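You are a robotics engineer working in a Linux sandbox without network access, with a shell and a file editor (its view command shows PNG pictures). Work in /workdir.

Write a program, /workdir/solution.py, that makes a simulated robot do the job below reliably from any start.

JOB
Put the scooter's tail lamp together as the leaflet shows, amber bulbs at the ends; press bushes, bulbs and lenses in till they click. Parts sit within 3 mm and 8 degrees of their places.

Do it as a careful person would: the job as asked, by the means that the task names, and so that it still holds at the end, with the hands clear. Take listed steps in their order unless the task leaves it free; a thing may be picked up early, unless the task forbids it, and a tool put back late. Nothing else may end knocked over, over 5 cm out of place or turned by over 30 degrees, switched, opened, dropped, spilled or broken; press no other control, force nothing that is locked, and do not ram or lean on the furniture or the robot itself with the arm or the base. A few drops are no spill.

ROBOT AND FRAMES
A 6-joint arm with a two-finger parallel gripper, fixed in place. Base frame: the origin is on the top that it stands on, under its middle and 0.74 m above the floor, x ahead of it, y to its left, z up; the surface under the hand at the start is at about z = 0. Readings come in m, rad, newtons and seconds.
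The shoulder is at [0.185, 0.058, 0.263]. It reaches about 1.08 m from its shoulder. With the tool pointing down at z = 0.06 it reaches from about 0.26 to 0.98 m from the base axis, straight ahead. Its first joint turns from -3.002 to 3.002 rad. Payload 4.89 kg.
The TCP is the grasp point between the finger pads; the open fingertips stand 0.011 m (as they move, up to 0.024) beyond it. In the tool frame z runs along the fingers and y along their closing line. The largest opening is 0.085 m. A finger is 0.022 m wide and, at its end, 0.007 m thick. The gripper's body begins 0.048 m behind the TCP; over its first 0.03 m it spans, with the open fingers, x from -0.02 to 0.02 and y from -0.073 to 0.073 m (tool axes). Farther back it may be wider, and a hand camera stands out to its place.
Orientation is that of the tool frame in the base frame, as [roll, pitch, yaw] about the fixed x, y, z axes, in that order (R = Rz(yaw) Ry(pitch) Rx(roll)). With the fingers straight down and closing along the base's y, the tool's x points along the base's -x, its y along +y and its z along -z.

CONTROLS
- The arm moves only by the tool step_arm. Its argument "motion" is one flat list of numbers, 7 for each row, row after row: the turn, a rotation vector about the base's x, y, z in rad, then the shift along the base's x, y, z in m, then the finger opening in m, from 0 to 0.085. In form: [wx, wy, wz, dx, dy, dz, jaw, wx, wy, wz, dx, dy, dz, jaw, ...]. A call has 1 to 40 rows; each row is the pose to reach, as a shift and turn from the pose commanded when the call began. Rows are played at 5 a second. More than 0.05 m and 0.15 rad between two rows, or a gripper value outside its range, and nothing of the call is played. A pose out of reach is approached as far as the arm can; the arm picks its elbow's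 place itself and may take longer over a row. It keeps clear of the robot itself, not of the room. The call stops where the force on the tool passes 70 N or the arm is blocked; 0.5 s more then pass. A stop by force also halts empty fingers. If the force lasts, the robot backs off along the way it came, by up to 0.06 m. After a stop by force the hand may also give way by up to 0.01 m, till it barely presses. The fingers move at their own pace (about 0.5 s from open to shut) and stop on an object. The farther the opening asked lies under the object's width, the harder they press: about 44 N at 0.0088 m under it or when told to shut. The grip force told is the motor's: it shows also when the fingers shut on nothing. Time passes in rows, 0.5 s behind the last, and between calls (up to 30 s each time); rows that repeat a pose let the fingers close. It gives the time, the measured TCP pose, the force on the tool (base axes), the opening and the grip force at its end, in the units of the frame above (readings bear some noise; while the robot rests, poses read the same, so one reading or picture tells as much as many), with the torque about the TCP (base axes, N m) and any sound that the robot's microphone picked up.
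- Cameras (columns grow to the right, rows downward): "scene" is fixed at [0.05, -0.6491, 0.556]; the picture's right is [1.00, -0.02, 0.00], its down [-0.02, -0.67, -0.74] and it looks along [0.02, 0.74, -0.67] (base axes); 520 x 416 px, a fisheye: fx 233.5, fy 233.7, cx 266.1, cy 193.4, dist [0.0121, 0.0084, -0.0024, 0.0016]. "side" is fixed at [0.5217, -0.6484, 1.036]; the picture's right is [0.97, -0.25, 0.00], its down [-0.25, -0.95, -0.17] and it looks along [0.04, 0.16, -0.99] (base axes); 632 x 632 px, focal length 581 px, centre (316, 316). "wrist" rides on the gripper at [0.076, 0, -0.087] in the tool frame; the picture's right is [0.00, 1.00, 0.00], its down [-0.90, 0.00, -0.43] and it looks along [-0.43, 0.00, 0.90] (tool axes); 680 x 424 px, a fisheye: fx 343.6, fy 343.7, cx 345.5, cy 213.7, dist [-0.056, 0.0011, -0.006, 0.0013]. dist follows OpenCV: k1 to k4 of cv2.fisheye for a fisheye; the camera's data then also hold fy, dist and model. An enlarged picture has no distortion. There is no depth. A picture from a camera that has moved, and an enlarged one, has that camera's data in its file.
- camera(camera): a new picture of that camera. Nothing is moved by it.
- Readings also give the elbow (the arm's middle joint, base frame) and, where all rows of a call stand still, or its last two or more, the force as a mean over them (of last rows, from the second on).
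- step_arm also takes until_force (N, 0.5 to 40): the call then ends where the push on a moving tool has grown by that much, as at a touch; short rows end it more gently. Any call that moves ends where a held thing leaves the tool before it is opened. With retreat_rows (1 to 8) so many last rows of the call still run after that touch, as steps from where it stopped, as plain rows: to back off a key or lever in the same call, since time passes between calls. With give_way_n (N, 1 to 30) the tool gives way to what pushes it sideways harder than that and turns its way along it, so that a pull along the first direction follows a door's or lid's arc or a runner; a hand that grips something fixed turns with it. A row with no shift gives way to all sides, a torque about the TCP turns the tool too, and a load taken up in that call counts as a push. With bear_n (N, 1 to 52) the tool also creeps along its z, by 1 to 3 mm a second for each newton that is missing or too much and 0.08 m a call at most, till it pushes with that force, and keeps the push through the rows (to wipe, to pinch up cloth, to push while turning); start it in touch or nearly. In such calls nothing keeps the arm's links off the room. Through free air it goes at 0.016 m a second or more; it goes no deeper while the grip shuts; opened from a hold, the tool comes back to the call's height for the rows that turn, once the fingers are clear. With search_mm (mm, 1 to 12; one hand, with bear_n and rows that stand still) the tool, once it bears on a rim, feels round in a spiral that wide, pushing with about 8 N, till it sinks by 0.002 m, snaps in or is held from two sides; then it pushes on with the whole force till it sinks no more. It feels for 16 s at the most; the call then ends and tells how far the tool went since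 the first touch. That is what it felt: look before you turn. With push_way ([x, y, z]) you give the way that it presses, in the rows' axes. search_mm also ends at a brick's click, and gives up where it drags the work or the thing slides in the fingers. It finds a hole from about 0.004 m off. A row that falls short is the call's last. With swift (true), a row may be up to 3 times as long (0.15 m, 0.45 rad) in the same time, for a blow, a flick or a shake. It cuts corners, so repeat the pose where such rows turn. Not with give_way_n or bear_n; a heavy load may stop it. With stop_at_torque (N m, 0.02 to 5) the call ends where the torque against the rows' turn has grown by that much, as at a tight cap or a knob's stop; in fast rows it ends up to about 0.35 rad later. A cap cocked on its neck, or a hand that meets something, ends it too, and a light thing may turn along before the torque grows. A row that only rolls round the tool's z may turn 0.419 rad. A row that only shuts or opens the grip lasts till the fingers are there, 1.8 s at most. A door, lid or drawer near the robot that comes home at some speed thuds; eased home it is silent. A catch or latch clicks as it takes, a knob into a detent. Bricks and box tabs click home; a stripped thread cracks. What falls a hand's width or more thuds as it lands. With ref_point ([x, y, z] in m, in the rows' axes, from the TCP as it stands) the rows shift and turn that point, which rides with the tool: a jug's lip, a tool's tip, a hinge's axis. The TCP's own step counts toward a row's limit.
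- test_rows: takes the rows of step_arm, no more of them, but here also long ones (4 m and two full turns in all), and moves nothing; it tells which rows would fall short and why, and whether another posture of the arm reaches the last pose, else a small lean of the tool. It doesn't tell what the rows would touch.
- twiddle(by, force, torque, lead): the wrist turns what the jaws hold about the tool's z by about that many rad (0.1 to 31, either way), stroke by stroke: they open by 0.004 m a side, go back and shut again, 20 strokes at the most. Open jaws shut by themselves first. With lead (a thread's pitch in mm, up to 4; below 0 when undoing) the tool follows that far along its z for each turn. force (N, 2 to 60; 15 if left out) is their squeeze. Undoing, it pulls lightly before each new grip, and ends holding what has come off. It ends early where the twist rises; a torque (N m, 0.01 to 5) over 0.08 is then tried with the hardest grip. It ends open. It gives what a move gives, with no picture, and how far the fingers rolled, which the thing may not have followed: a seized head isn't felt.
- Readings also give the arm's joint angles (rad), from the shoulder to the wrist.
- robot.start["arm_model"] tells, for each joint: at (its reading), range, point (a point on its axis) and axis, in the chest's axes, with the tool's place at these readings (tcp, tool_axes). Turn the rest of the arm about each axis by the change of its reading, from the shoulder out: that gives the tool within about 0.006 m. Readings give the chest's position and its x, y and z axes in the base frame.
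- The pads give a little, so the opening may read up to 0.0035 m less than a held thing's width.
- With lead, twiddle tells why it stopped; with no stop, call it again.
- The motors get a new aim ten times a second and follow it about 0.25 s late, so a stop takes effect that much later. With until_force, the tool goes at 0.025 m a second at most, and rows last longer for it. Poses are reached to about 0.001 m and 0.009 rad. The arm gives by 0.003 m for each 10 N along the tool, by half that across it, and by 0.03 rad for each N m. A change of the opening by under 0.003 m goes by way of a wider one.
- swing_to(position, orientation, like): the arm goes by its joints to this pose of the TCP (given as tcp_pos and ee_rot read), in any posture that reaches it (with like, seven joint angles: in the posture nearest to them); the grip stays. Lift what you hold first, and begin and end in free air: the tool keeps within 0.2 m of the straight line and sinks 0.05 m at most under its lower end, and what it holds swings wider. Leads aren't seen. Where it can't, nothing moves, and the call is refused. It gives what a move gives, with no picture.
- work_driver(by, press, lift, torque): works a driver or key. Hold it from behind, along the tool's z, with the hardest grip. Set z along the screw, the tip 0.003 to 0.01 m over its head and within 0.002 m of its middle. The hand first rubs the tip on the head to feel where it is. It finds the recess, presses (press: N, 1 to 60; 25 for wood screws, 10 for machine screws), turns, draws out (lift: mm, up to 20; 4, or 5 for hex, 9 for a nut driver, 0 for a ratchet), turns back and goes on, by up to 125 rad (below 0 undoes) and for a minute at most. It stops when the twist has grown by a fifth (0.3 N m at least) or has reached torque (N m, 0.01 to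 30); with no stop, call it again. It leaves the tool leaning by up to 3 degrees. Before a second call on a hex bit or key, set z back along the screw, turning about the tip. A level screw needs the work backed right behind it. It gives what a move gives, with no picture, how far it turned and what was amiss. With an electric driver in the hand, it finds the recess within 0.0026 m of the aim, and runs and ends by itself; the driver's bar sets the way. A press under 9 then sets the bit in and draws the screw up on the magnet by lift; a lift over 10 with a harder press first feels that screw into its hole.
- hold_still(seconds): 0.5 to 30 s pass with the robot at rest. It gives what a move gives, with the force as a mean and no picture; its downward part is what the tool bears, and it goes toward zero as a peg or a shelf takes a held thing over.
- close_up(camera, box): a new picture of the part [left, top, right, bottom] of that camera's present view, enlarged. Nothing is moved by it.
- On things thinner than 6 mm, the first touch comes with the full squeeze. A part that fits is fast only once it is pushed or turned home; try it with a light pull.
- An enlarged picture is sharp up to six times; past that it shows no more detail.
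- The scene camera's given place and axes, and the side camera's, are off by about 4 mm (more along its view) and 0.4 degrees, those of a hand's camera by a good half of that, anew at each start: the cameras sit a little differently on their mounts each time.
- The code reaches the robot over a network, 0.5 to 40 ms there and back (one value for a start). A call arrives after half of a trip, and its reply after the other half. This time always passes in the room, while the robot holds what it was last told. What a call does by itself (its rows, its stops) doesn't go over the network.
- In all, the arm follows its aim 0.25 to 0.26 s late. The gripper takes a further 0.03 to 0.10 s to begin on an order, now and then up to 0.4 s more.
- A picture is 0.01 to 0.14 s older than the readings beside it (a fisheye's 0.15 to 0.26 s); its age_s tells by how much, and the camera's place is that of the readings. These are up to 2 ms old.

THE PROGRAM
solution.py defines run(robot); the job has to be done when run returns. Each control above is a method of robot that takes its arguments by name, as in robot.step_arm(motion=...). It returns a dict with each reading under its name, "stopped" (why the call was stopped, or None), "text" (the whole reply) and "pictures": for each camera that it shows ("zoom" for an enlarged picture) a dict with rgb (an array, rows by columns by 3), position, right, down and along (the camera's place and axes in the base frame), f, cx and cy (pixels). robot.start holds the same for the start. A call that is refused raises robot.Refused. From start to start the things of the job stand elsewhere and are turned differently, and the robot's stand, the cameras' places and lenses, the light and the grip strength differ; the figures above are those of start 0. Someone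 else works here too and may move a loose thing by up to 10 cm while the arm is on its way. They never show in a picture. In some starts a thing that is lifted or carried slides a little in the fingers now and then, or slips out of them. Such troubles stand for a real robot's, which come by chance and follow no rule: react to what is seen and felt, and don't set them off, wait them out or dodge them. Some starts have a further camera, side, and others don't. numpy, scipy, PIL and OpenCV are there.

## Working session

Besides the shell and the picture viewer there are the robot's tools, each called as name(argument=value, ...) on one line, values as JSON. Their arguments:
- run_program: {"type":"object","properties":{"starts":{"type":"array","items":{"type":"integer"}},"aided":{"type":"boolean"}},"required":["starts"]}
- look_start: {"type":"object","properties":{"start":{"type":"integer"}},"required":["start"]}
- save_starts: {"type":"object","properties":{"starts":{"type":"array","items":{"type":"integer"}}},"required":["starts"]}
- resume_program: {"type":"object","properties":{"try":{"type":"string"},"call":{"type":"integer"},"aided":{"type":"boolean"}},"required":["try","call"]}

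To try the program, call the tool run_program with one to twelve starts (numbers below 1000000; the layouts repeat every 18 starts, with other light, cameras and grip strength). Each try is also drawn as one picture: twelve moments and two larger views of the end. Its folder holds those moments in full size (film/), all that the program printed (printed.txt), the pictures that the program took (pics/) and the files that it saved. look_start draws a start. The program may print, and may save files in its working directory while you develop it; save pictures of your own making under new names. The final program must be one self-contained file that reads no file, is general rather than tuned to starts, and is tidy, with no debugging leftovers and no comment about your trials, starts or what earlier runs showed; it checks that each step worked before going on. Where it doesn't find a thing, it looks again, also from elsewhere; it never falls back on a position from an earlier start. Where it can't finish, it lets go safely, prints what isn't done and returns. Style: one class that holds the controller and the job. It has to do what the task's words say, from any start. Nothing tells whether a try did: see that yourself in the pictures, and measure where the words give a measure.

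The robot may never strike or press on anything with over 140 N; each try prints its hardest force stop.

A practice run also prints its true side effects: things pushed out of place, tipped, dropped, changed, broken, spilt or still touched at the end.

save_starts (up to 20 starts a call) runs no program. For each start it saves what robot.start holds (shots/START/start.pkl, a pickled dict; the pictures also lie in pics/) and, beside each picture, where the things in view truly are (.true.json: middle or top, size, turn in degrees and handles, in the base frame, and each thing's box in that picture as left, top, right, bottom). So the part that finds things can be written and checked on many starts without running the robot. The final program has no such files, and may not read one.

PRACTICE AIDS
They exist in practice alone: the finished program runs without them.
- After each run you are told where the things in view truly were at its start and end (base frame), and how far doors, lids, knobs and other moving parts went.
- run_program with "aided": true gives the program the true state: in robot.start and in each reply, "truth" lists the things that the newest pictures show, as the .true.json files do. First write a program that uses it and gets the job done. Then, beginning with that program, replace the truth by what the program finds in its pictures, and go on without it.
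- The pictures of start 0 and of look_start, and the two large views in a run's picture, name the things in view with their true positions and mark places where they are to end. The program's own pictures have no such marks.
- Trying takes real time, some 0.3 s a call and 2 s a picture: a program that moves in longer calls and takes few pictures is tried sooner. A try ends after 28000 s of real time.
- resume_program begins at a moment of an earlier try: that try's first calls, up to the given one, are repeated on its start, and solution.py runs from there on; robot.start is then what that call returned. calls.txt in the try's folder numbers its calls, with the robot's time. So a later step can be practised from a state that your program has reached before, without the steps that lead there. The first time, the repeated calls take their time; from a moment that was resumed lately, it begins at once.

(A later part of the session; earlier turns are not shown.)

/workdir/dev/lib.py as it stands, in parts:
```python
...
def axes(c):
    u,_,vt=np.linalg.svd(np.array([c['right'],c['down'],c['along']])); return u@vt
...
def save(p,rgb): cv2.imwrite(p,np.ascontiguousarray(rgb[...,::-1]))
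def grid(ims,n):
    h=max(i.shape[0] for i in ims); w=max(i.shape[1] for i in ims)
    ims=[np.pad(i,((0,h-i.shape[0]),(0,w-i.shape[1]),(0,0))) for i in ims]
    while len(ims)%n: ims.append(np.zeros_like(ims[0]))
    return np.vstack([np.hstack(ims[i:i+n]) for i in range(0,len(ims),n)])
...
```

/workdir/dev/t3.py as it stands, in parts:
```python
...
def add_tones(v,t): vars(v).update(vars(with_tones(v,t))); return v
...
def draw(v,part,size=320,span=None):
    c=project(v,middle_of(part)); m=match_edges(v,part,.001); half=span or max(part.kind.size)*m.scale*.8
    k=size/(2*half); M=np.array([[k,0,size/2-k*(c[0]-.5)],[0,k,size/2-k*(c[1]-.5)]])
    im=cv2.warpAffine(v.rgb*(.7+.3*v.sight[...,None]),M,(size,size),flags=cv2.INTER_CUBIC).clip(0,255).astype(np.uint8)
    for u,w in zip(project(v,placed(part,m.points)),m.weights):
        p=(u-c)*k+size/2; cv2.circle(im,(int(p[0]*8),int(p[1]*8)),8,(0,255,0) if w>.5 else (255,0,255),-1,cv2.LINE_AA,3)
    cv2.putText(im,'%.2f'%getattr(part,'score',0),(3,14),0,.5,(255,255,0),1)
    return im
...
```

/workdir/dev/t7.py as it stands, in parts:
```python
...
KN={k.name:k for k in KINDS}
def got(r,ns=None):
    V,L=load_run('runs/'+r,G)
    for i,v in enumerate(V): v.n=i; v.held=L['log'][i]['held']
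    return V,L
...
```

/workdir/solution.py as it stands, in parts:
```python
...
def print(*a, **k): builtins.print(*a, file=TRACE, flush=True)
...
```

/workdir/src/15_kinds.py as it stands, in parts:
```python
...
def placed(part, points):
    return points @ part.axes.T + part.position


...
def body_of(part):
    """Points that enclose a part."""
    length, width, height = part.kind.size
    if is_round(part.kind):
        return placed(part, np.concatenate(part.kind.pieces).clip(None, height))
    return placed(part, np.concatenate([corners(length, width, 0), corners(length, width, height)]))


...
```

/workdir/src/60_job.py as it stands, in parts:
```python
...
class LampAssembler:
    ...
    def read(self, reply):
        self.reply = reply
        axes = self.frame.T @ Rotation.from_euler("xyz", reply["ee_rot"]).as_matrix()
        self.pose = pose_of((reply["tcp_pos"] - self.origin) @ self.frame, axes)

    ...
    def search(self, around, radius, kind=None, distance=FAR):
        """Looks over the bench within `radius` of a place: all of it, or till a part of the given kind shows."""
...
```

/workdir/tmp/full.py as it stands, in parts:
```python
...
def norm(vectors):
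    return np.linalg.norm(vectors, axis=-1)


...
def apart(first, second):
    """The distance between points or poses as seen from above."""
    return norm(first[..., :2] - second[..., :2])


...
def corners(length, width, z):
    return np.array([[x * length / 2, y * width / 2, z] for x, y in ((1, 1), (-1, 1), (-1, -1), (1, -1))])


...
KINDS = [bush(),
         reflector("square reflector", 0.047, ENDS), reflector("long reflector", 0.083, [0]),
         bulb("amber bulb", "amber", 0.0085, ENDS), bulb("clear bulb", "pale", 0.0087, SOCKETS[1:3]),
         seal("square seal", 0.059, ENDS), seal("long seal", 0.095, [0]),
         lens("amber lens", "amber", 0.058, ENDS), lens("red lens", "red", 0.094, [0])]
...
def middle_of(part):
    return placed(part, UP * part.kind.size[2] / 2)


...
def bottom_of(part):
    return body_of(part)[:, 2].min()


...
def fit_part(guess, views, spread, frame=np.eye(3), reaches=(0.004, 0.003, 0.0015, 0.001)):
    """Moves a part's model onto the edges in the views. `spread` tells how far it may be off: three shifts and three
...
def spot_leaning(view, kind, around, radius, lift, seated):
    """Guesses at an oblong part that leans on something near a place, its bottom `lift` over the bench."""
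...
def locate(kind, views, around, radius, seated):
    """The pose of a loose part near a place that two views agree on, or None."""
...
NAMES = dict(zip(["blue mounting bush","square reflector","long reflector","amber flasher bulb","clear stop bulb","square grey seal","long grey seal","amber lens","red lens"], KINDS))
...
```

run_program(starts=[0,1,3,5,6,7,10,12], aided=true)

```text
start 0: the program ran to its end; ended at 581 s after 530 calls; force stops 0; side effects: none; picture: runs/040_start0/film.png
truly, at the start (base frame, m): square reflector middle [0.46, -0.466, 0.012], turned -14.0 degrees; square grey seal middle [0.505, -0.056, 0.011], turned -14.0 degrees; long reflector middle [0.393, -0.214, 0.012], turned -109.0 degrees; long grey seal middle [0.68, -0.22, 0.011], turned -36.0 degrees; square reflector middle [0.351, -0.344, 0.012], turned 4.0 degrees; square grey seal middle [0.554, -0.138, 0.011], turned -43.0 degrees; amber lens middle [0.683, -0.668, 0.014], turned -165.0 degrees; amber flasher bulb middle [0.496, -0.203, 0.017], turned -151.0 degrees; red lens middle [0.739, -0.507, 0.014], turned -34.0 degrees; clear stop bulb middle [0.625, -0.426, 0.017], turned -146.0 degrees; clear stop bulb middle [0.443, -0.293, 0.017], turned -49.0 degrees; amber lens middle [0.562, -0.583, 0.014], turned -76.0 degrees; amber flasher bulb middle [0.542, -0.429, 0.023], turned -49.0 degrees; blue mounting bush middle [0.806, -0.317, 0.009], turned 121.0 degrees; blue mounting bush middle [0.822, -0.498, 0.009], turned -174.0 degrees; bulb holder block middle [0.526, -0.41, 0.009], turned -49.0 degrees
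truly, at the end (base frame, m): square reflector middle [0.557, -0.276, 0.032], turned 135.0 degrees; square grey seal middle [0.671, -0.391, 0.036], turned 45.0 degrees; long reflector middle [0.614, -0.334, 0.032], turned 135.0 degrees; long grey seal middle [0.614, -0.334, 0.036], turned -45.0 degrees; square reflector middle [0.671, -0.391, 0.032], turned 135.0 degrees; square grey seal middle [0.557, -0.276, 0.036], turned -46.0 degrees; amber lens middle [0.683, -0.668, 0.014], turned -165.0 degrees; amber flasher bulb middle [0.496, -0.203, 0.017], turned -151.0 degrees; red lens middle [0.739, -0.507, 0.014], turned -34.0 degrees; clear stop bulb middle [0.625, -0.426, 0.017], turned -146.0 degrees; clear stop bulb middle [0.416, -0.289, 0.007], turned 67.0 degrees; amber lens middle [0.562, -0.583, 0.014], turned -76.0 degrees; amber flasher bulb middle [0.542, -0.429, 0.023], turned -49.0 degrees; blue mounting bush middle [0.806, -0.317, 0.009], turned 121.0 degrees; blue mounting bush middle [0.822, -0.498, 0.009], turned -174.0 degrees; bulb holder block middle [0.526, -0.41, 0.009], turned -49.0 degrees

start 1: the program ran to its end; ended at 795 s after 707 calls; force stops 0; side effects: none; picture: runs/040_start1/film.png
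truly, at the start (base frame, m): square reflector middle [0.287, -0.229, 0.012], turned -104.0 degrees; square grey seal middle [0.526, -0.081, 0.011], turned -73.0 degrees; long reflector middle [0.456, -0.192, 0.012], turned 137.0 degrees; long grey seal middle [0.708, -0.246, 0.011], turned -50.0 degrees; square reflector middle [0.431, -0.273, 0.012], turned 120.0 degrees; square grey seal middle [0.608, -0.171, 0.011], turned -45.0 degrees; amber lens middle [0.635, -0.632, 0.014], turned -48.0 degrees; amber flasher bulb middle [0.537, -0.458, 0.017], turned 155.0 degrees; red lens middle [0.806, -0.517, 0.014], turned -49.0 degrees; clear stop bulb middle [0.691, -0.534, 0.017], turned 61.0 degrees; clear stop bulb middle [0.449, -0.389, 0.017], turned 162.0 degrees; amber lens middle [0.757, -0.599, 0.014], turned -16.0 degrees; amber flasher bulb middle [0.658, -0.573, 0.017], turned -76.0 degrees; blue mounting bush middle [0.864, -0.486, 0.009], turned -35.0 degrees; blue mounting bush middle [0.596, -0.526, 0.009], turned 79.0 degrees; bulb holder block middle [0.579, -0.44, 0.009], turned -45.0 degrees
truly, at the end (base frame, m): square reflector middle [0.544, -0.357, 0.02], turned -30.0 degrees; square grey seal middle [0.707, -0.425, 0.036], turned -135.0 degrees; long reflector middle [0.649, -0.368, 0.032], turned 135.0 degrees; long grey seal middle [0.649, -0.368, 0.036], turned -45.0 degrees; square reflector middle [0.592, -0.311, 0.032], turned -135.0 degrees; square grey seal middle [0.592, -0.311, 0.036], turned 45.0 degrees; amber lens middle [0.635, -0.632, 0.014], turned -48.0 degrees; amber flasher bulb middle [0.537, -0.458, 0.017], turned 155.0 degrees; red lens middle [0.806, -0.517, 0.014], turned -49.0 degrees; clear stop bulb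 middle [0.691, -0.534, 0.017], turned 61.0 degrees; clear stop bulb middle [0.449, -0.389, 0.017], turned 162.0 degrees; amber lens middle [0.757, -0.599, 0.014], turned -16.0 degrees; amber flasher bulb middle [0.658, -0.573, 0.017], turned -76.0 degrees; blue mounting bush middle [0.864, -0.486, 0.009], turned -35.0 degrees; blue mounting bush middle [0.596, -0.526, 0.009], turned 79.0 degrees; bulb holder block middle [0.579, -0.44, 0.009], turned -45.0 degrees

start 3: the program ran to its end; ended at 622 s after 573 calls; force stops 0; side effects: none; picture: runs/040_start3/film.png
truly, at the start (base frame, m): square reflector middle [0.504, -0.141, 0.012], turned -148.0 degrees; square grey seal middle [0.439, -0.084, 0.011], turned -77.0 degrees; long reflector middle [0.441, -0.209, 0.012], turned 46.0 degrees; long grey seal middle [0.747, -0.229, 0.011], turned -43.0 degrees; square reflector middle [0.336, -0.212, 0.012], turned 25.0 degrees; square grey seal middle [0.621, -0.09, 0.011], turned -70.0 degrees; amber lens middle [0.727, -0.455, 0.014], turned -53.0 degrees; amber flasher bulb middle [0.499, -0.259, 0.017], turned 166.0 degrees; red lens middle [0.855, -0.485, 0.014], turned 162.0 degrees; clear stop bulb middle [0.618, -0.5, 0.017], turned -16.0 degrees; clear stop bulb middle [0.463, -0.359, 0.017], turned 38.0 degrees; amber lens middle [0.534, -0.621, 0.014], turned 154.0 degrees; amber flasher bulb middle [0.552, -0.479, 0.017], turned -92.0 degrees; blue mounting bush middle [0.579, -0.428, 0.009], turned -67.0 degrees; blue mounting bush middle [0.824, -0.389, 0.009], turned 32.0 degrees; black pickup middle [0.437, 0.055, 0.014], turned -37.0 degrees
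truly, at the end (base frame, m): square reflector middle [0.706, -0.356, 0.032], turned 135.0 degrees; square grey seal middle [0.706, -0.355, 0.036], turned -45.0 degrees; long reflector middle [0.649, -0.298, 0.032], turned 135.0 degrees; long grey seal middle [0.649, -0.298, 0.036], turned -45.0 degrees; square reflector middle [0.592, -0.241, 0.032], turned -45.0 degrees; square grey seal middle [0.592, -0.241, 0.036], turned -135.0 degrees; amber lens middle [0.727, -0.455, 0.014], turned -53.0 degrees; amber flasher bulb middle [0.488, -0.283, 0.007], turned 138.0 degrees; red lens middle [0.855, -0.485, 0.014], turned 162.0 degrees; clear stop bulb middle [0.618, -0.5, 0.017], turned -16.0 degrees; clear stop bulb middle [0.463, -0.359, 0.017], turned 38.0 degrees; amber lens middle [0.534, -0.621, 0.014], turned 154.0 degrees; amber flasher bulb middle [0.552, -0.479, 0.017], turned -92.0 degrees; blue mounting bush middle [0.579, -0.428, 0.009], turned -67.0 degrees; blue mounting bush middle [0.824, -0.389, 0.009], turned 32.0 degrees; bulb holder block middle [0.579, -0.369, 0.009], turned -45.0 degrees

start 5: the program ran to its end; ended at 744 s after 692 calls; force stops 0; side effects: none; picture: runs/040_start5/film.png
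truly, at the start (base frame, m): square reflector middle [0.509, -0.384, 0.012], turned 32.0 degrees; square grey seal middle [0.623, -0.106, 0.011], turned -28.0 degrees; long reflector middle [0.576, -0.256, 0.012], turned 35.0 degrees; long grey seal middle [0.825, -0.246, 0.011], turned -45.0 degrees; square reflector middle [0.418, -0.421, 0.012], turned -112.0 degrees; square grey seal middle [0.697, -0.15, 0.011], turned -47.0 degrees; amber lens middle [0.589, -0.485, 0.014], turned -131.0 degrees; amber flasher bulb middle [0.67, -0.384, 0.023], turned -59.0 degrees; red lens middle [0.878, -0.479, 0.014], turned -129.0 degrees; clear stop bulb middle [0.654, -0.536, 0.017], turned -71.0 degrees; clear stop bulb middle [0.596, -0.321, 0.017], turned -11.0 degrees; amber lens middle [0.846, -0.667, 0.014], turned 108.0 degrees; amber flasher bulb middle [0.696, -0.426, 0.023], turned -59.0 degrees; blue mounting bush middle [0.855, -0.427, 0.009], turned 44.0 degrees; blue mounting bush middle [0.929, -0.331, 0.009], turned 18.0 degrees; red pole washer middle [0.426, -0.11, 0.019], turned -45.0 degrees
truly, at the end (base frame, m): square reflector middle [0.698, -0.276, 0.032], turned -135.0 degrees; square grey seal middle [0.812, -0.391, 0.036], turned -135.0 degrees; long reflector middle [0.755, -0.334, 0.032], turned 135.0 degrees; long grey seal middle [0.754, -0.334, 0.036], turned 135.0 degrees; square reflector middle [0.813, -0.391, 0.032], turned -45.0 degrees; square grey seal middle [0.697, -0.276, 0.036], turned -45.0 degrees; amber lens middle [0.589, -0.485, 0.014], turned -131.0 degrees; amber flasher bulb middle [0.67, -0.384, 0.023], turned -58.0 degrees; red lens middle [0.878, -0.479, 0.014], turned -129.0 degrees; clear stop bulb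 middle [0.654, -0.536, 0.017], turned -71.0 degrees; clear stop bulb middle [0.596, -0.321, 0.017], turned -11.0 degrees; amber lens middle [0.846, -0.667, 0.014], turned 108.0 degrees; amber flasher bulb middle [0.696, -0.426, 0.023], turned -59.0 degrees; blue mounting bush middle [0.855, -0.427, 0.009], turned 44.0 degrees; blue mounting bush middle [0.929, -0.331, 0.009], turned 18.0 degrees; bulb holder block middle [0.683, -0.405, 0.009], turned -59.0 degrees

start 6: the program ran to its end; ended at 770 s after 693 calls; force stops 0; side effects: none; picture: runs/040_start6/film.png
truly, at the start (base frame, m): square reflector middle [0.421, -0.477, 0.012], turned -53.0 degrees; square grey seal middle [0.5, -0.066, 0.011], turned -35.0 degrees; long reflector middle [0.407, -0.216, 0.012], turned -150.0 degrees; long grey seal middle [0.67, -0.206, 0.011], turned -45.0 degrees; square reflector middle [0.37, -0.388, 0.012], turned -137.0 degrees; square grey seal middle [0.56, -0.146, 0.011], turned -48.0 degrees; amber lens middle [0.776, -0.47, 0.014], turned -171.0 degrees; amber flasher bulb middle [0.458, -0.435, 0.017], turned -141.0 degrees; red lens middle [0.607, -0.623, 0.014], turned -138.0 degrees; clear stop bulb middle [0.558, -0.489, 0.017], turned -112.0 degrees; clear stop bulb middle [0.497, -0.197, 0.017], turned -59.0 degrees; amber lens middle [0.894, -0.485, 0.014], turned 63.0 degrees; amber flasher bulb middle [0.518, -0.47, 0.017], turned -26.0 degrees; blue mounting bush middle [0.59, -0.523, 0.009], turned 115.0 degrees; blue mounting bush middle [0.733, -0.289, 0.009], turned 113.0 degrees
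truly, at the end (base frame, m): square reflector middle [0.58, -0.392, 0.02], turned 37.0 degrees; square grey seal middle [0.671, -0.391, 0.036], turned 45.0 degrees; long reflector middle [0.613, -0.334, 0.032], turned -45.0 degrees; long grey seal middle [0.614, -0.334, 0.036], turned -45.0 degrees; square reflector middle [0.557, -0.277, 0.032], turned -45.0 degrees; square grey seal middle [0.556, -0.277, 0.036], turned -45.0 degrees; amber lens middle [0.776, -0.47, 0.014], turned -171.0 degrees; amber flasher bulb middle [0.458, -0.435, 0.017], turned -141.0 degrees; red lens middle [0.607, -0.623, 0.014], turned -138.0 degrees; clear stop bulb middle [0.558, -0.489, 0.017], turned -112.0 degrees; clear stop bulb middle [0.497, -0.197, 0.017], turned -59.0 degrees; amber lens middle [0.894, -0.485, 0.014], turned 63.0 degrees; amber flasher bulb middle [0.518, -0.47, 0.017], turned -26.0 degrees; blue mounting bush middle [0.59, -0.523, 0.009], turned 115.0 degrees; blue mounting bush middle [0.733, -0.289, 0.009], turned 113.0 degrees; bulb holder block middle [0.543, -0.404, 0.009], turned -45.0 degrees

start 7: the program ran to its end; ended at 617 s after 560 calls; force stops 0; side effects: none; picture: runs/040_start7/film.png
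truly, at the start (base frame, m): square reflector middle [0.39, 0.032, 0.012], turned -97.0 degrees; square grey seal middle [0.366, 0.338, 0.011], turned -25.0 degrees; long reflector middle [0.374, 0.21, 0.012], turned 129.0 degrees; long grey seal middle [0.582, 0.367, 0.011], turned -3.0 degrees; square reflector middle [0.551, 0.061, 0.012], turned -102.0 degrees; square grey seal middle [0.481, 0.373, 0.011], turned 4.0 degrees; amber lens middle [0.691, 0.045, 0.014], turned 52.0 degrees; amber flasher bulb middle [0.484, 0.132, 0.017], turned -73.0 degrees; red lens middle [0.869, 0.167, 0.014], turned 64.0 degrees; clear stop bulb middle [0.695, 0.148, 0.023], turned 0.0 degrees; clear stop bulb middle [0.498, -0.009, 0.017], turned 117.0 degrees; amber lens middle [0.82, 0.291, 0.014], turned -164.0 degrees; amber flasher bulb middle [0.643, 0.19, 0.017], turned -150.0 degrees; blue mounting bush middle [0.791, 0.225, 0.009], turned 180.0 degrees; blue mounting bush middle [0.938, 0.418, 0.009], turned 102.0 degrees; seal rest middle [0.366, 0.338, 0.005], turned -25.0 degrees
truly, at the end (base frame, m): square reflector middle [0.701, 0.248, 0.032], turned 179.0 degrees; square grey seal middle [0.701, 0.248, 0.036], turned -1.0 degrees; long reflector middle [0.62, 0.248, 0.032], turned 180.0 degrees; long grey seal middle [0.62, 0.248, 0.036], turned -1.0 degrees; square reflector middle [0.539, 0.248, 0.032], turned 0.0 degrees; square grey seal middle [0.539, 0.248, 0.036], turned 91.0 degrees; amber lens middle [0.691, 0.045, 0.014], turned 52.0 degrees; amber flasher bulb middle [0.484, 0.132, 0.017], turned -73.0 degrees; red lens middle [0.869, 0.167, 0.014], turned 64.0 degrees; clear stop bulb middle [0.695, 0.148, 0.023], turned 0.0 degrees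; clear stop bulb middle [0.498, -0.009, 0.017], turned 117.0 degrees; amber lens middle [0.82, 0.291, 0.014], turned -164.0 degrees; amber flasher bulb middle [0.664, 0.179, 0.008], turned -72.0 degrees; blue mounting bush middle [0.791, 0.225, 0.009], turned 180.0 degrees; blue mounting bush middle [0.938, 0.418, 0.009], turned 102.0 degrees; bulb holder block middle [0.62, 0.148, 0.009], turned 0.0 degrees

start 10: the program ran to its end; ended at 600 s after 564 calls; force stops 0; side effects: none; picture: runs/040_start10/film.png
truly, at the start (base frame, m): square reflector middle [0.495, -0.263, 0.012], turned -64.0 degrees; square grey seal middle [0.491, -0.073, 0.011], turned -46.0 degrees; long reflector middle [0.554, -0.172, 0.012], turned 4.0 degrees; long grey seal middle [0.74, -0.206, 0.011], turned -42.0 degrees; square reflector middle [0.564, 0.034, 0.012], turned 13.0 degrees; square grey seal middle [0.662, -0.141, 0.011], turned -51.0 degrees; amber lens middle [0.836, -0.323, 0.014], turned -56.0 degrees; amber flasher bulb middle [0.471, -0.354, 0.017], turned -170.0 degrees; red lens middle [0.842, -0.514, 0.014], turned -8.0 degrees; clear stop bulb middle [0.596, -0.537, 0.017], turned -45.0 degrees; clear stop bulb middle [0.473, -0.472, 0.017], turned -156.0 degrees; amber lens middle [0.75, -0.645, 0.014], turned 120.0 degrees; amber flasher bulb middle [0.55, -0.405, 0.017], turned 157.0 degrees; blue mounting bush middle [0.874, -0.608, 0.009], turned -136.0 degrees; blue mounting bush middle [0.594, -0.476, 0.009], turned -117.0 degrees; red pole washer middle [0.355, -0.11, 0.019], turned -45.0 degrees
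truly, at the end (base frame, m): square reflector middle [0.628, -0.276, 0.032], turned -135.0 degrees; square grey seal middle [0.742, -0.391, 0.036], turned -45.0 degrees; long reflector middle [0.685, -0.333, 0.032], turned -45.0 degrees; long grey seal middle [0.684, -0.334, 0.036], turned -45.0 degrees; square reflector middle [0.742, -0.391, 0.032], turned -135.0 degrees; square grey seal middle [0.627, -0.276, 0.036], turned 45.0 degrees; amber lens middle [0.836, -0.323, 0.014], turned -56.0 degrees; amber flasher bulb middle [0.471, -0.354, 0.017], turned -170.0 degrees; red lens middle [0.842, -0.514, 0.014], turned -8.0 degrees; clear stop bulb middle [0.596, -0.537, 0.017], turned -45.0 degrees; clear stop bulb middle [0.473, -0.472, 0.017], turned -156.0 degrees; amber lens middle [0.75, -0.645, 0.014], turned 120.0 degrees; amber flasher bulb middle [0.55, -0.405, 0.017], turned 157.0 degrees; blue mounting bush middle [0.874, -0.608, 0.009], turned -136.0 degrees; blue mounting bush middle [0.594, -0.476, 0.009], turned -117.0 degrees; bulb holder block middle [0.614, -0.404, 0.009], turned -45.0 degrees

start 12: the program ran to its end; ended at 885 s after 777 calls; force stops 0; side effects: none; picture: runs/040_start12/film.png
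truly, at the start (base frame, m): square reflector middle [0.357, -0.252, 0.012], turned -164.0 degrees; square grey seal middle [0.46, -0.058, 0.011], turned -43.0 degrees; long reflector middle [0.251, -0.217, 0.012], turned 118.0 degrees; long grey seal middle [0.654, -0.189, 0.011], turned -49.0 degrees; square reflector middle [0.424, -0.462, 0.012], turned -179.0 degrees; square grey seal middle [0.542, -0.113, 0.011], turned -68.0 degrees; amber lens middle [0.733, -0.458, 0.014], turned 101.0 degrees; amber flasher bulb middle [0.49, -0.351, 0.023], turned -45.0 degrees; red lens middle [0.889, -0.416, 0.014], turned 33.0 degrees; clear stop bulb middle [0.506, -0.444, 0.017], turned 13.0 degrees; clear stop bulb middle [0.385, -0.349, 0.017], turned 163.0 degrees; amber lens middle [0.648, -0.515, 0.014], turned -84.0 degrees; amber flasher bulb middle [0.525, -0.387, 0.023], turned -45.0 degrees; blue mounting bush middle [0.475, -0.277, 0.009], turned -179.0 degrees; blue mounting bush middle [0.71, -0.295, 0.009], turned -15.0 degrees; bulb holder block middle [0.508, -0.369, 0.009], turned -45.0 degrees
truly, at the end (base frame, m): square reflector middle [0.522, -0.241, 0.032], turned -135.0 degrees; square grey seal middle [0.635, -0.356, 0.036], turned 45.0 degrees; long reflector middle [0.578, -0.298, 0.032], turned 135.0 degrees; long grey seal middle [0.579, -0.299, 0.036], turned -45.0 degrees; square reflector middle [0.503, -0.315, 0.02], turned 157.0 degrees; square grey seal middle [0.521, -0.241, 0.036], turned 135.0 degrees; amber lens middle [0.733, -0.458, 0.014], turned 101.0 degrees; amber flasher bulb middle [0.49, -0.352, 0.023], turned -45.0 degrees; red lens middle [0.889, -0.416, 0.014], turned 33.0 degrees; clear stop bulb middle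 [0.506, -0.444, 0.017], turned 13.0 degrees; clear stop bulb middle [0.385, -0.349, 0.017], turned 163.0 degrees; amber lens middle [0.648, -0.515, 0.014], turned -84.0 degrees; amber flasher bulb middle [0.525, -0.387, 0.023], turned -45.0 degrees; blue mounting bush middle [0.47, -0.291, 0.009], turned 154.0 degrees; blue mounting bush middle [0.71, -0.295, 0.009], turned -15.0 degrees; bulb holder block middle [0.508, -0.369, 0.009], turned -45.0 degrees
```

```bash
cd /workdir && python3 dev/drops.py 040 | cut -c1-170; grep -c RIM runs/040_start*/trace.txt
```

```text
### 040_start0
ok   74 square reflector [-61, -64, 54] v30 [-58, -65, 12] sc0.97 err0 t0 
ok   134 square reflector [-20, -75, 54] v39 [-19, -70, 12] sc0.99 err0 t0 
ok   194 long reflector [-133, -40, 60] v48 [-136, -59, 12] sc0.98 err0 t0 
ok   279 square seal [-156, 71, 58] v61 [-152, 83, 10] sc0.98 err1 t3 
ok   372 square seal [-116, 65, 61] v74 [-115, 65, 9] sc0.88 err0 t2 
ok   434 long seal [-18, 64, 60] v83 [-30, 67, 13] sc0.98 err1 t24 
### 040_start1
ok   72 square reflector [-133, -32, 54] v30 [-143, -4, 12] sc0.99 err0 t0 
FAIL 135 square reflector [-81, -71, 59] missNone  [47, 48] [([-83, -66, 20], 37), ([-82, 0, 32], 0)]  
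ok   282 long reflector [-167, -7, 61] v81 [-170, -3, 12] sc0.97 err0 t0 
ok   345 square seal [-123, 54, 63] v90 [-129, 59, 6] sc0.99 err0 t6 
ok   445 square seal [-160, 76, 60] v103 [-150, 94, 8] sc0.99 err0 t9 
ok   605 long seal [-21, 63, 60] v125 [-38, 73, 18] sc0.99 err0 t14 
### 040_start10
ok   75 square reflector [-149, -73, 52] v40 [-149, -74, 12] sc0.95 err0 t0 
ok   162 square reflector [-97, 74, 58] v49 [-87, 73, 17] sc0.99 err1 t9 
ok   221 long reflector [-148, 15, 59] v58 [-188, 13, 12] sc0.98 err0 t0 
ok   282 square seal [-127, 76, 60] v67 [-117, 82, 11] sc0.95 err0 t6 
ok   347 square seal [-138, 24, 60] v76 [-138, 60, 5] sc0.93 err1 t5 {'a finger met s': 1}
ok   466 long seal [-25, 67, 62] v92 [-15, 91, 10] sc0.94 err1 t3 
### 040_start12
ok   72 square reflector [-52, -81, 61] miss6  [30, 31] [([-189, -124, 12], 0), ([-51, -72, 23], 32)] v41 [-190, -125, 12] sc0.97 err1 t0 
ok   254 long reflector [-80, -50, 59] miss3  [78, 79] [([-80, -44, 39], 50)] v82 [-80, -44, 39] sc0.84 err0 t50 
ok   362 square seal [-139, 78, 59] v95 [-136, 79, 10] sc0.89 err1 t3 
ok   481 square seal [-124, 51, 68] v111 [-111, 23, 27] sc0.93 err0 t43 
ok   577 long seal [-10, 48, 63] v124 [4, 66, 8] sc0.90 err0 t12 {'a move ended e': 1}
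### 040_start3
ok   82 square reflector [-131, -40, 55] v36 [-147, -35, 12] sc0.98 err0 t0 
ok   172 square reflector [-142, 7, 60] v49 [-190, -3, 12] sc0.99 err0 t0 
ok   235 long reflector [-140, -56, 58] v58 [-135, -87, 21] sc0.96 err1 t16 
ok   321 square seal [-124, 66, 62] v71 [-111, 80, 5] sc0.98 err0 t6 
ok   385 square seal [-149, 2, 61] v80 [-171, 24, 2] sc0.99 err0 t0 
ok   451 long seal [13, 78, 60] v89 [9, 99, 10] sc0.95 err0 t3 
### 040_start5
ok   79 square reflector [-109, -43, 59] v38 [-120, -63, 12] sc0.99 err0 t0 
ok   163 square reflector [-44, -78, 59] v51 [-47, -67, 27] sc0.92 err1 t27 
ok   279 long reflector [-130, -51, 60] v64 [-174, -44, 12] sc0.97 err0 t0 
ok   338 square seal [-158, 76, 56] v73 [-153, 104, 9] sc0.96 err0 t10 {'it is no longe': 2}
ok   457 square seal [-162, 49, 65] v92 [-160, 51, 7] sc0.98 err1 t9 
ok   597 long seal [-7, 65, 60] v116 [-14, 60, 30] sc0.87 err0 t22 
### 040_start6
ok   72 square reflector [-96, -53, 55] v30 [-102, -61, 12] sc0.99 err1 t0 
FAIL 134 square reflector [7, -74, 53] missNone  [43, 44] [([17, -65, 21], 34), ([-81, 1, 33], 0)]  
ok   276 long reflector [-119, -53, 58] v85 [-149, -70, 12] sc0.96 err1 t0 
ok   367 square seal [-125, 46, 62] v94 [-130, 35, 20] sc0.99 err0 t37 
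ok   463 square seal [-95, 53, 59] v107 [-101, 67, 14] sc0.98 err1 t18 
ok   560 long seal [-18, 47, 66] v120 [-28, 66, 14] sc0.97 err1 t24 
### 040_start7
ok   72 square reflector [-77, -55, 54] v31 [-82, -61, 12] sc0.97 err0 t0 
ok   133 square reflector [12, -75, 58] v44 [6, -68, 21] sc0.84 err1 t34 
ok   245 long reflector [-159, -24, 58] v57 [-196, -24, 12] sc0.97 err0 t0 
ok   305 square seal [-117, 79, 60] v66 [-117, 92, 10] sc0.90 err0 t4 
ok   401 square seal [-126, 54, 62] v79 [-127, 61, 5] sc0.99 err1 t6 
ok   462 long seal [-18, 58, 63] v88 [-5, 71, 15] sc0.92 err0 t11 
runs/040_start0/trace.txt:3
runs/040_start1/trace.txt:3
runs/040_start10/trace.txt:2
runs/040_start12/trace.txt:3
runs/040_start3/trace.txt:2
runs/040_start5/trace.txt:6
runs/040_start6/trace.txt:2
runs/040_start7/trace.txt:2
```

```bash
cd /workdir && cat > dev/t32.py <<'E'
import sys,time; sys.path.insert(0,'dev')
from t7 import *
I=[]
for r,ns,name,c in (('040_start1',(47,48,49,50),'square reflector',(-83,-66,20)),('040_start6',(43,44,45,46),'square reflector',(17,-65,21)),('040_start12',(30,31,32,33),'square reflector',(-51,-72,23)),('040_start12',(78,79,80,81),'long reflector',(-80,-44,39))):
    V,L=got(r); k=KN[name]; vs=[add_tones(V[n],L['tint']) for n in ns]; del V
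    seated=[Record(kind=q,position=np.array(s),axes=np.eye(3)) for q in KINDS[1:2] for s in q.seats][:1 if r!='040_start12' or name[0]=='l' else 0]
    c=np.array(c)/1e3; best=None
    for lift in (0,.018):
      gs=spot_leaning(vs[0],k,c,.06,lift,seated)
      for g in gs[:5]:
        fs=[fit_part(g,[vs[0],v],(0.005, 0.005, 0.005, .3,.3, 0.2)) for v in vs[1:]]
        print(r,lift,round(g.rough,2),middle_of(g)*1e3,g.axes[:,2],'|',middle_of(fs[1])*1e3,fs[1].axes[:,2],np.array([f.scores for f in fs]).ravel())
        for f in fs:
            if best is None or f.score>best.score: best=f
    I+=[draw(v,best,280) for v in vs]
save('tmp/a.png',grid(I,4))
E
OMP_NUM_THREADS=1 python3 dev/t32.py
```

```text
040_start1 0 0.89 [-82.05 -70.52  25.49] [-0.25  0.69  0.68] | [-82.98 -67.47  19.81] [-0.15  0.6   0.78] [0.87 0.9  0.88 0.9  0.86 0.86]
040_start1 0 0.87 [-84.64 -71.21  30.81] [0.13 0.72 0.68] | [-84.37 -70.31  24.94] [0.05 0.69 0.72] [0.44 0.2  0.52 0.25 0.43 0.27]
040_start1 0 0.83 [-87.57 -55.46  31.09] [ 0.38 -0.66  0.65] | [-86.76 -55.06  31.88] [ 0.34 -0.69  0.63] [0.69 0.09 0.69 0.18 0.65 0.33]
040_start1 0 0.82 [-80.69 -68.33  26.84] [-0.35  0.42  0.84] | [-83.12 -67.77  17.25] [-0.12  0.43  0.9 ] [0.71 0.32 0.69 0.54 0.74 0.58]
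040_start1 0 0.79 [-84.01 -55.19  31.03] [ 0.01 -0.76  0.65] | [-85.36 -54.56  29.65] [ 0.04 -0.76  0.64] [0.59 0.17 0.61 0.13 0.6  0.28]
040_start1 0.018 0.8 [-86.4  -71.01  43.98] [-0.11  0.72  0.68] | [-85.3  -70.25  41.67] [-0.15  0.7   0.7 ] [0.64 0.23 0.71 0.08 0.69 0.33]
040_start1 0.018 0.72 [-84.72 -58.34  48.75] [ 0.37 -0.65  0.66] | [-84.45 -58.42  41.92] [ 0.25 -0.65  0.72] [0.58 0.1  0.5  0.29 0.56 0.21]
040_start1 0.018 0.72 [-86.8  -59.94  48.47] [ 0.02 -0.74  0.67] | [-85.44 -58.77  47.17] [-0.   -0.74  0.67] [0.51 0.18 0.52 0.16 0.51 0.14]
040_start1 0.018 0.71 [-73.31 -65.98  48.43] [-0.59 -0.46  0.67] | [-74.23 -65.08  48.91] [-0.53 -0.47  0.7 ] [0.45 0.11 0.48 0.1  0.48 0.08]
040_start1 0.018 0.69 [-79.44 -69.67  41.37] [-0.54 -0.08  0.84] | [-79.4  -70.5   38.82] [-0.57 -0.    0.82] [0.43 0.05 0.38 0.26 0.42 0.15]
040_start6 0 0.91 [ 14.97 -70.41  25.45] [0.13 0.72 0.68] | [ 15.98 -69.55  19.21] [0.07 0.69 0.72] [0.75 0.58 0.83 0.67 0.82 0.61]
040_start6 0 0.88 [ 13.86 -68.62  26.91] [0.28 0.47 0.84] | [ 15.41 -67.39  22.85] [0.09 0.43 0.9 ] [0.7  0.39 0.74 0.49 0.73 0.45]
040_start6 0 0.88 [ 12.86 -82.58  26.41] [0.16 0.89 0.42] | [ 12.7  -83.66  26.01] [0.15 0.9  0.41] [0.3  0.18 0.53 0.27 0.62 0.14]
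040_start6 0 0.83 [ 19.06 -54.59  25.79] [-0.14 -0.75  0.65] | [ 16.79 -53.23  26.03] [ 0.03 -0.75  0.66] [0.6  0.08 0.61 0.22 0.62 0.09]
040_start6 0 0.81 [ 15.51 -54.07  31.03] [ 0.13 -0.75  0.65] | [ 16.75 -53.26  27.78] [ 0.03 -0.76  0.65] [0.62 0.11 0.61 0.2  0.48 0.15]
040_start6 0.018 0.81 [ 10.02 -69.62  44.09] [0.14 0.72 0.68] | [ 13.04 -68.68  42.41] [0.02 0.68 0.74] [0.65 0.28 0.56 0.1  0.7  0.1 ]
040_start6 0.018 0.76 [ 10.64 -69.4   41.52] [0.56 0.02 0.83] | [ 12.31 -69.02  38.5 ] [ 0.46 -0.07  0.89] [0.49 0.06 0.37 0.26 0.47 0.11]
040_start6 0.018 0.74 [ 18.34 -71.64  43.77] [-0.01  0.74  0.67] | [ 18.11 -69.34  42.44] [0.05 0.67 0.74] [0.66 0.06 0.67 0.15 0.65 0.14]
040_start6 0.018 0.74 [ 13.2  -55.78  50.31] [-0.29 -0.84  0.46] | [ 11.23 -56.31  54.08] [-0.12 -0.85  0.51] [0.57 0.25 0.33 0.84 0.58 0.18]
040_start6 0.018 0.73 [ 12.78 -83.59  44.38] [0.16 0.9  0.41] | [ 14.02 -84.77  43.71] [0.15 0.92 0.37] [0.49 0.11 0.52 0.16 0.52 0.14]
040_start12 0 0.9 [-51.43 -75.02  30.53] [0.   0.72 0.69] | [-51.63 -73.21  26.29] [0.03 0.61 0.79] [0.96 0.91 0.72 0.28 0.89 0.83]
040_start12 0 0.86 [-48.08 -73.21  23.11] [-0.28  0.46  0.84] | [-51.28 -72.45  22.48] [0.   0.55 0.84] [0.96 0.93 0.87 0.88 0.91 0.81]
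040_start12 0 0.83 [-41.3  -84.35  26.72] [-0.46  0.78  0.43] | [-43.66 -84.09  20.97] [-0.3   0.84  0.46] [0.57 0.26 0.54 0.3  0.46 0.94]
040_start12 0 0.82 [-53.   -62.78  31.07] [ 0.13 -0.75  0.65] | [-52.54 -62.13  32.24] [ 0.08 -0.77  0.63] [0.57 0.12 0.53 0.04 0.57 0.11]
040_start12 0 0.77 [-50.9  -75.09  28.08] [0.18 0.51 0.84] | [-51.34 -72.57  22.81] [0.   0.55 0.83] [0.56 0.42 0.86 0.88 0.89 0.83]
040_start12 0.018 0.75 [-50.67 -62.    44.2 ] [ 0.24 -0.72  0.65] | [-50.94 -61.29  41.71] [ 0.3  -0.68  0.67] [0.61 0.22 0.61 0.06 0.62 0.18]
040_start12 0.018 0.73 [-46.13 -75.    48.12] [-0.14  0.71  0.69] | [-46.36 -74.86  49.43] [-0.13  0.68  0.72] [0.66 0.18 0.66 0.13 0.64 0.2 ]
040_start12 0.018 0.71 [-48.64 -61.38  53.1 ] [-0.16 -0.88  0.45] | [-50.98 -61.23  48.95] [-0.09 -0.86  0.51] [0.44 0.18 0.52 0.11 0.36 0.14]
040_start12 0.018 0.71 [-51.03 -78.74  45.24] [0.34 0.43 0.83] | [-51.13 -77.88  41.56] [0.26 0.46 0.85] [0.42 0.15 0.47 0.08 0.4  0.34]
040_start12 0.018 0.7 [-57.28 -73.82  45.23] [-0.28  0.81  0.52] | [-54.74 -72.23  35.66] [-0.17  0.8   0.58] [0.47 0.28 0.29 0.63 0.23 0.56]
040_start12 0 0.81 [-78.67 -44.6   25.54] [-0.01 -0.72  0.7 ] | [-80.27 -44.74  25.84] [-0.01 -0.73  0.69] [0.72 0.81 0.68 0.26 0.68 0.36]
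040_start12 0 0.76 [-71.84 -53.37  32.54] [-0.22  0.54  0.81] | [-72.54 -53.31  31.52] [-0.1   0.56  0.82] [0.49 0.31 0.5  0.09 0.4  0.23]
040_start12 0 0.74 [-78.03 -64.7   38.21] [0.15 0.9  0.41] | [-75.46 -64.3   35.9 ] [0.14 0.88 0.45] [0.35 0.43 0.37 0.14 0.33 0.17]
040_start12 0 0.73 [-79.72 -65.59  38.7 ] [-0.15  0.9   0.4 ] | [-79.96 -64.29  39.36] [-0.12  0.88  0.45] [0.44 0.4  0.33 0.21 0.45 0.03]
040_start12 0 0.72 [-70.27 -58.93  46.91] [-0.46  0.79  0.42] | [-70.91 -57.64  47.94] [-0.48  0.74  0.48] [0.46 0.3  0.48 0.14 0.47 0.14]
040_start12 0.018 0.78 [-85.42 -58.77  45.13] [0.02 0.77 0.63] | [-86.34 -59.81  41.22] [-0.05  0.79  0.61] [0.6  0.49 0.63 0.06 0.64 0.03]
040_start12 0.018 0.75 [-79.65 -38.99  44.5 ] [-0.   -0.88  0.48] | [-79.62 -40.15  39.67] [ 0.01 -0.87  0.5 ] [0.6  0.58 0.49 0.64 0.57 0.58]
040_start12 0.018 0.71 [-75.84 -65.15  45.44] [-0.01  0.92  0.4 ] | [-77.35 -63.39  41.68] [-0.05  0.88  0.48] [0.45 0.36 0.42 0.12 0.41 0.12]
040_start12 0.018 0.68 [-81.67 -63.76  56.86] [0.15 0.9  0.4 ] | [-79.62 -62.36  55.96] [0.2  0.88 0.42] [0.26 0.18 0.35 0.06 0.35 0.12]
040_start12 0.018 0.68 [-76.16 -61.42  66.05] [0.42 0.79 0.44] | [-77.05 -61.63  64.54] [0.43 0.81 0.4 ] [0.49 0.16 0.47 0.15 0.49 0.1 ]
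```

View /workdir/tmp/a.png

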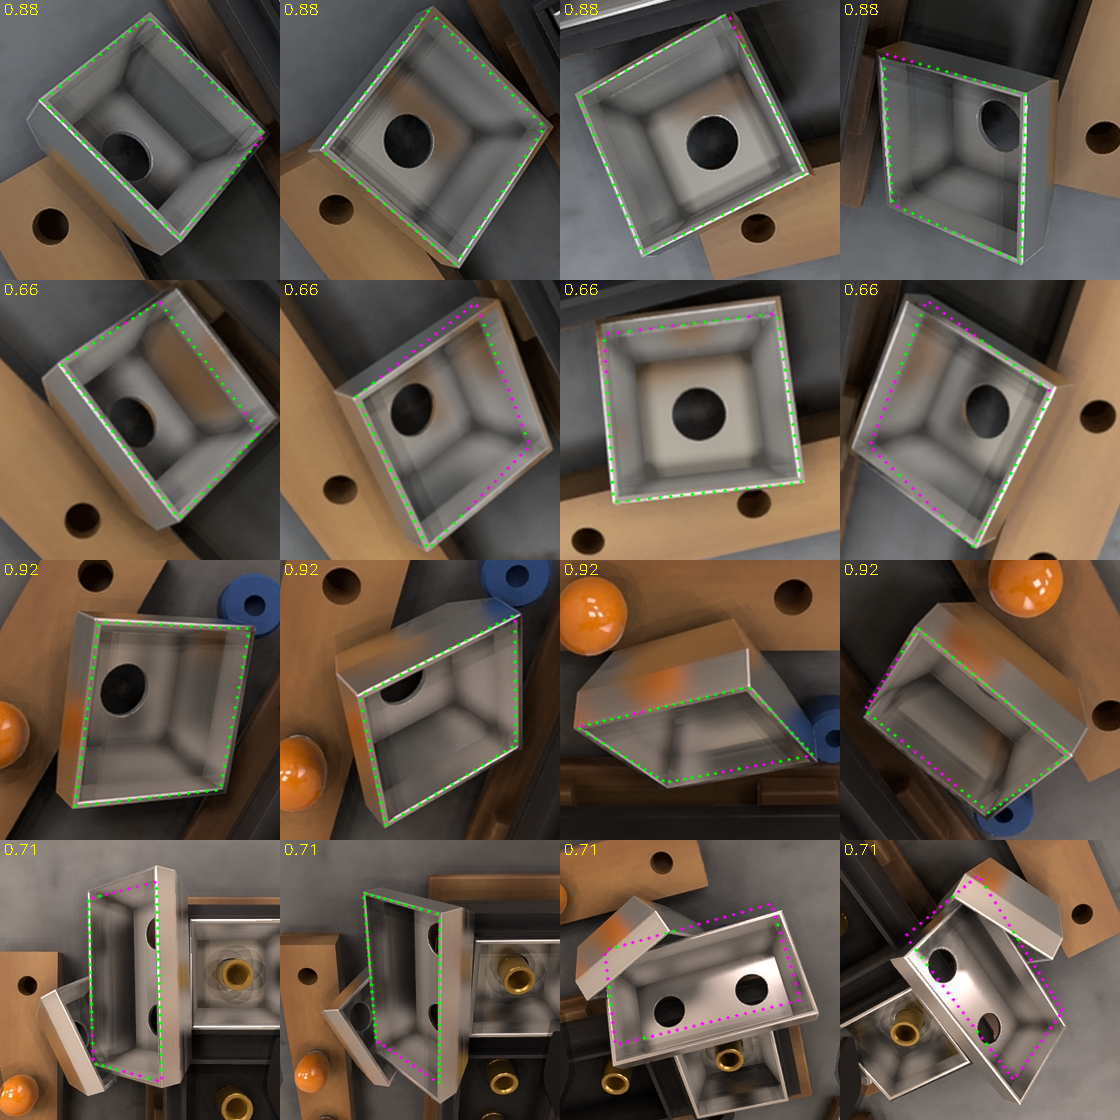

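```bash
cd /workdir && python3 - <<'E'
def sub(path, old, new, n=1):
    s=open(path).read(); assert s.count(old)==n, (old, s.count(old)); open(path,'w').write(s.replace(old,new))
K='src/15_kinds.py'
sub(K,'''    return placed(part, np.concatenate([corners(length, width, 0), corners(length, width, height)]))
''','''    taper = 0.014 if part.kind.family == "reflector" else 0
    return placed(part, np.concatenate([corners(length - taper, width - taper, 0), corners(length, width, height)]))
''')
E
cat > dev/t33.py <<'E'
import sys,time,re,glob; sys.path.insert(0,'dev')
from t7 import *
# first close look after every harness drop of a reflector
for d in sorted(glob.glob('runs/039_start*')+glob.glob('runs/040_start*')):
    T=open(d+'/trace.txt').read(); V=None
    for sec in T.split('\n== ')[1:]:
        m=re.search(r'DROPPED (\w+ reflector) at \[\s*(\S+)\s+(\S+)\s+\S+\].*?examined (NONE )?\[(\d+), (\d+)\]',sec,re.S)
        if not m: continue
        if V is None: V,L=got(d[5:])
        k=KN[m[1]]; at=np.array([float(m[2]),float(m[3]),18])/1e3; n=int(m[5])
        ts=[t for t in V[n].truth if NAMES.get(t['name']) is k]
        if not ts: print(d,n,'no truth'); continue
        t=min(ts,key=lambda t:apart(t['p'],at))
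        if t['tilt']<15: continue
        seated=[Record(kind=q,position=np.array(s),axes=np.eye(3)) for q in KINDS[1:3] for s in q.seats if any(apart(u['p'],np.array(s))<.003 for u in V[n].truth if NAMES.get(u['name']) is q)]
        vs=[add_tones(V[i],L['tint']) for i in range(n,n+(4 if m[4] else 2))]; out=[]
        for v in vs[1:]:
            p=locate(k,[vs[0],v],at,.06,seated); out.append(p and '%.2f err %.1f t%.0f'%(p.score,norm(middle_of(p)-t['p'])*1e3,np.degrees(np.arccos(p.axes[2,2]))))
        print(d[5:],n,m[1],(t['p']*1e3).round(),'tilt',t['tilt'],'was NONE' if m[4] else 'was found',out,flush=True)
E
OMP_NUM_THREADS=1 timeout 570 python3 dev/t33.py
```

```text
039_start0 47 square reflector [ 24. -83.  21.] tilt 154 was NONE [None, None, None]
039_start1 60 long reflector [-135.   -5.   33.] tilt 43 was NONE ['0.94 err 1.3 t43', '0.94 err 1.4 t44', '0.88 err 1.2 t43']
039_start3 54 square reflector [-209.   21.   10.] tilt 180 was NONE [None, None, None]
039_start5 122 long reflector [-110.  -54.   42.] tilt 24 was found ['0.95 err 2.0 t24']
039_start6 53 square reflector [ 17. -60.  22.] tilt 62 was NONE [None, None, None]
039_start7 43 square reflector [-91. -52.  22.] tilt 58 was NONE [None, None, None]
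040_start1 47 square reflector [-83. -66.  20.] tilt 37 was NONE ['0.87 err 1.1 t38', '0.88 err 1.3 t38', '0.86 err 1.0 t38']
040_start12 30 square reflector [-51. -72.  23.] tilt 32 was NONE ['0.92 err 1.5 t34', '0.87 err 1.3 t33', '0.81 err 1.4 t33']
040_start12 78 long reflector [-80. -44.  39.] tilt 50 was NONE [None, None, None]
040_start3 58 long reflector [-135.  -86.   21.] tilt 16 was found ['0.96 err 0.6 t16']
040_start5 51 square reflector [-46. -66.  27.] tilt 27 was found ['0.91 err 1.4 t27']
040_start6 43 square reflector [ 17. -65.  21.] tilt 34 was NONE [None, None, None]
040_start7 44 square reflector [  7. -68.  20.] tilt 34 was found ['0.84 err 0.9 t36']
```

```bash
cd /workdir && cat > dev/t34.py <<'E'
import sys,time; sys.path.insert(0,'dev')
from t7 import *
I=[]
for r,n,name,c in (('040_start6',43,'square reflector',(17,-65,21)),('039_start6',53,'square reflector',(17,-60,22)),('039_start7',43,'square reflector',(-91,-52,22)),('039_start0',47,'square reflector',(24,-83,21)),('039_start3',54,'square reflector',(-209,21,10))):
    V,L=got(r); k=KN[name]; vs=[add_tones(V[i],L['tint']) for i in range(n,n+4)]; del V
    c=np.array(c)/1e3; best=None
    for i,v in enumerate(vs):
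      gs=spot_leaning(v,k,c,.06,0,[])
      for g in gs:
        for j,w in enumerate(vs):
            if j==i: continue
            f=fit_part(g,[v,w],(0.005, 0.005, 0.005, .3,.3, 0.2))
            if f.score>.75: print(r,i,j,round(g.rough,2),middle_of(f)*1e3,f.axes[:,2],np.array(f.scores),round(bottom_of(f)*1e3,1))
            if best is None or f.score>best.score: best=f
    I+=[draw(v,best,220) for v in vs]
save('tmp/a.png',grid(I,4))
E
OMP_NUM_THREADS=1 python3 dev/t34.py
```

```text
040_start6 0 1 0.99 [ 15.9  -65.82  20.4 ] [0.08 0.57 0.82] [0.77 0.9 ] 0.9
040_start6 0 2 0.99 [ 16.04 -65.99  19.61] [0.07 0.57 0.82] [0.78 0.89] 0.3
040_start6 0 3 0.99 [ 15.89 -65.95  19.6 ] [0.08 0.56 0.82] [0.78 0.82] 0.3
040_start6 0 1 0.89 [ 15.94 -65.85  20.47] [0.08 0.57 0.82] [0.78 0.9 ] 1.0
040_start6 0 2 0.89 [ 16.08 -66.    19.7 ] [0.07 0.57 0.82] [0.78 0.89] 0.3
040_start6 0 3 0.89 [ 15.97 -65.99  19.83] [0.07 0.57 0.82] [0.79 0.83] 0.5
040_start6 1 0 0.96 [ 15.91 -65.82  20.41] [0.08 0.57 0.82] [0.91 0.77] 0.9
040_start6 1 2 0.96 [ 16.22 -66.06  19.89] [0.08 0.57 0.82] [0.91 0.89] 0.5
040_start6 1 3 0.96 [ 16.3  -66.05  20.06] [0.08 0.57 0.82] [0.91 0.81] 0.7
040_start6 1 2 0.75 [ 16.27 -66.07  19.8 ] [0.08 0.57 0.82] [0.91 0.89] 0.4
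040_start6 1 3 0.75 [ 16.32 -66.05  19.97] [0.08 0.57 0.82] [0.91 0.81] 0.6
040_start6 1 0 0.74 [ 16.24 -65.87  20.21] [0.06 0.57 0.82] [0.79 0.78] 0.6
040_start6 2 1 0.99 [ 16.2  -66.09  19.94] [0.08 0.57 0.82] [0.89 0.9 ] 0.5
040_start6 2 3 0.99 [ 16.01 -66.29  19.46] [0.08 0.57 0.82] [0.91 0.82] 0.1
040_start6 2 0 0.99 [ 16.11 -65.98  19.84] [0.07 0.57 0.82] [0.88 0.78] 0.4
040_start6 2 1 0.99 [ 16.27 -66.07  20.01] [0.08 0.57 0.82] [0.89 0.91] 0.7
040_start6 2 3 0.99 [ 16.18 -66.27  19.71] [0.07 0.57 0.82] [0.91 0.81] 0.3
040_start6 2 1 0.98 [ 16.25 -66.05  19.82] [0.08 0.57 0.82] [0.88 0.91] 0.4
040_start6 2 3 0.98 [ 15.97 -66.25  19.29] [0.08 0.56 0.82] [0.9  0.83] -0.0
040_start6 2 0 0.92 [ 16.02 -65.97  19.72] [0.07 0.57 0.82] [0.88 0.78] 0.4
040_start6 2 1 0.92 [ 16.16 -66.    20.02] [0.08 0.57 0.82] [0.88 0.91] 0.6
040_start6 2 3 0.92 [ 15.99 -66.25  19.45] [0.08 0.57 0.82] [0.9  0.82] 0.1
040_start6 2 0 0.87 [ 16.14 -65.96  19.74] [0.06 0.57 0.82] [0.88 0.78] 0.3
040_start6 2 1 0.87 [ 16.28 -66.01  19.98] [0.08 0.57 0.82] [0.88 0.92] 0.6
040_start6 2 3 0.87 [ 16.17 -66.26  19.63] [0.07 0.57 0.82] [0.91 0.82] 0.2
040_start6 3 0 0.95 [ 15.91 -65.95  19.62] [0.08 0.56 0.82] [0.82 0.78] 0.3
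040_start6 3 1 0.95 [ 16.29 -66.05  20.06] [0.08 0.57 0.82] [0.81 0.91] 0.7
040_start6 3 2 0.95 [ 16.01 -66.27  19.42] [0.07 0.57 0.82] [0.82 0.9 ] 0.1
040_start6 3 1 0.78 [ 16.33 -66.07  20.18] [0.07 0.57 0.82] [0.81 0.91] 0.9
040_start6 3 2 0.78 [ 16.12 -66.28  19.68] [0.07 0.57 0.82] [0.82 0.91] 0.3
040_start6 3 0 0.75 [ 16.06 -65.99  19.9 ] [0.07 0.57 0.82] [0.83 0.78] 0.6
040_start6 3 1 0.75 [ 16.36 -66.05  20.12] [0.07 0.57 0.82] [0.81 0.91] 0.8
040_start6 3 2 0.75 [ 16.13 -66.26  19.62] [0.07 0.57 0.82] [0.83 0.91] 0.3
039_start6 0 1 0.98 [ 17.79 -59.62  19.63] [-0.16 -0.87  0.46] [0.86 0.92] -0.7
039_start6 1 0 0.95 [ 17.76 -59.63  19.6 ] [-0.16 -0.87  0.46] [0.92 0.86] -0.8
039_start7 0 1 0.96 [-92.86 -51.15  23.11] [ 0.02 -0.85  0.53] [0.76 0.92] 2.3
039_start7 0 3 0.96 [-92.97 -51.62  20.52] [-0.   -0.84  0.54] [0.81 0.78] 0.0
039_start7 1 0 0.96 [-92.88 -51.14  23.15] [ 0.02 -0.85  0.53] [0.92 0.76] 2.3
039_start7 1 3 0.96 [-92.18 -51.36  21.9 ] [ 0.01 -0.85  0.53] [0.94 0.76] 1.2
039_start7 3 0 0.86 [-93.07 -51.55  20.76] [-0.   -0.84  0.54] [0.77 0.81] 0.3
039_start7 3 1 0.86 [-92.22 -51.34  21.98] [ 0.01 -0.85  0.53] [0.76 0.94] 1.3
```

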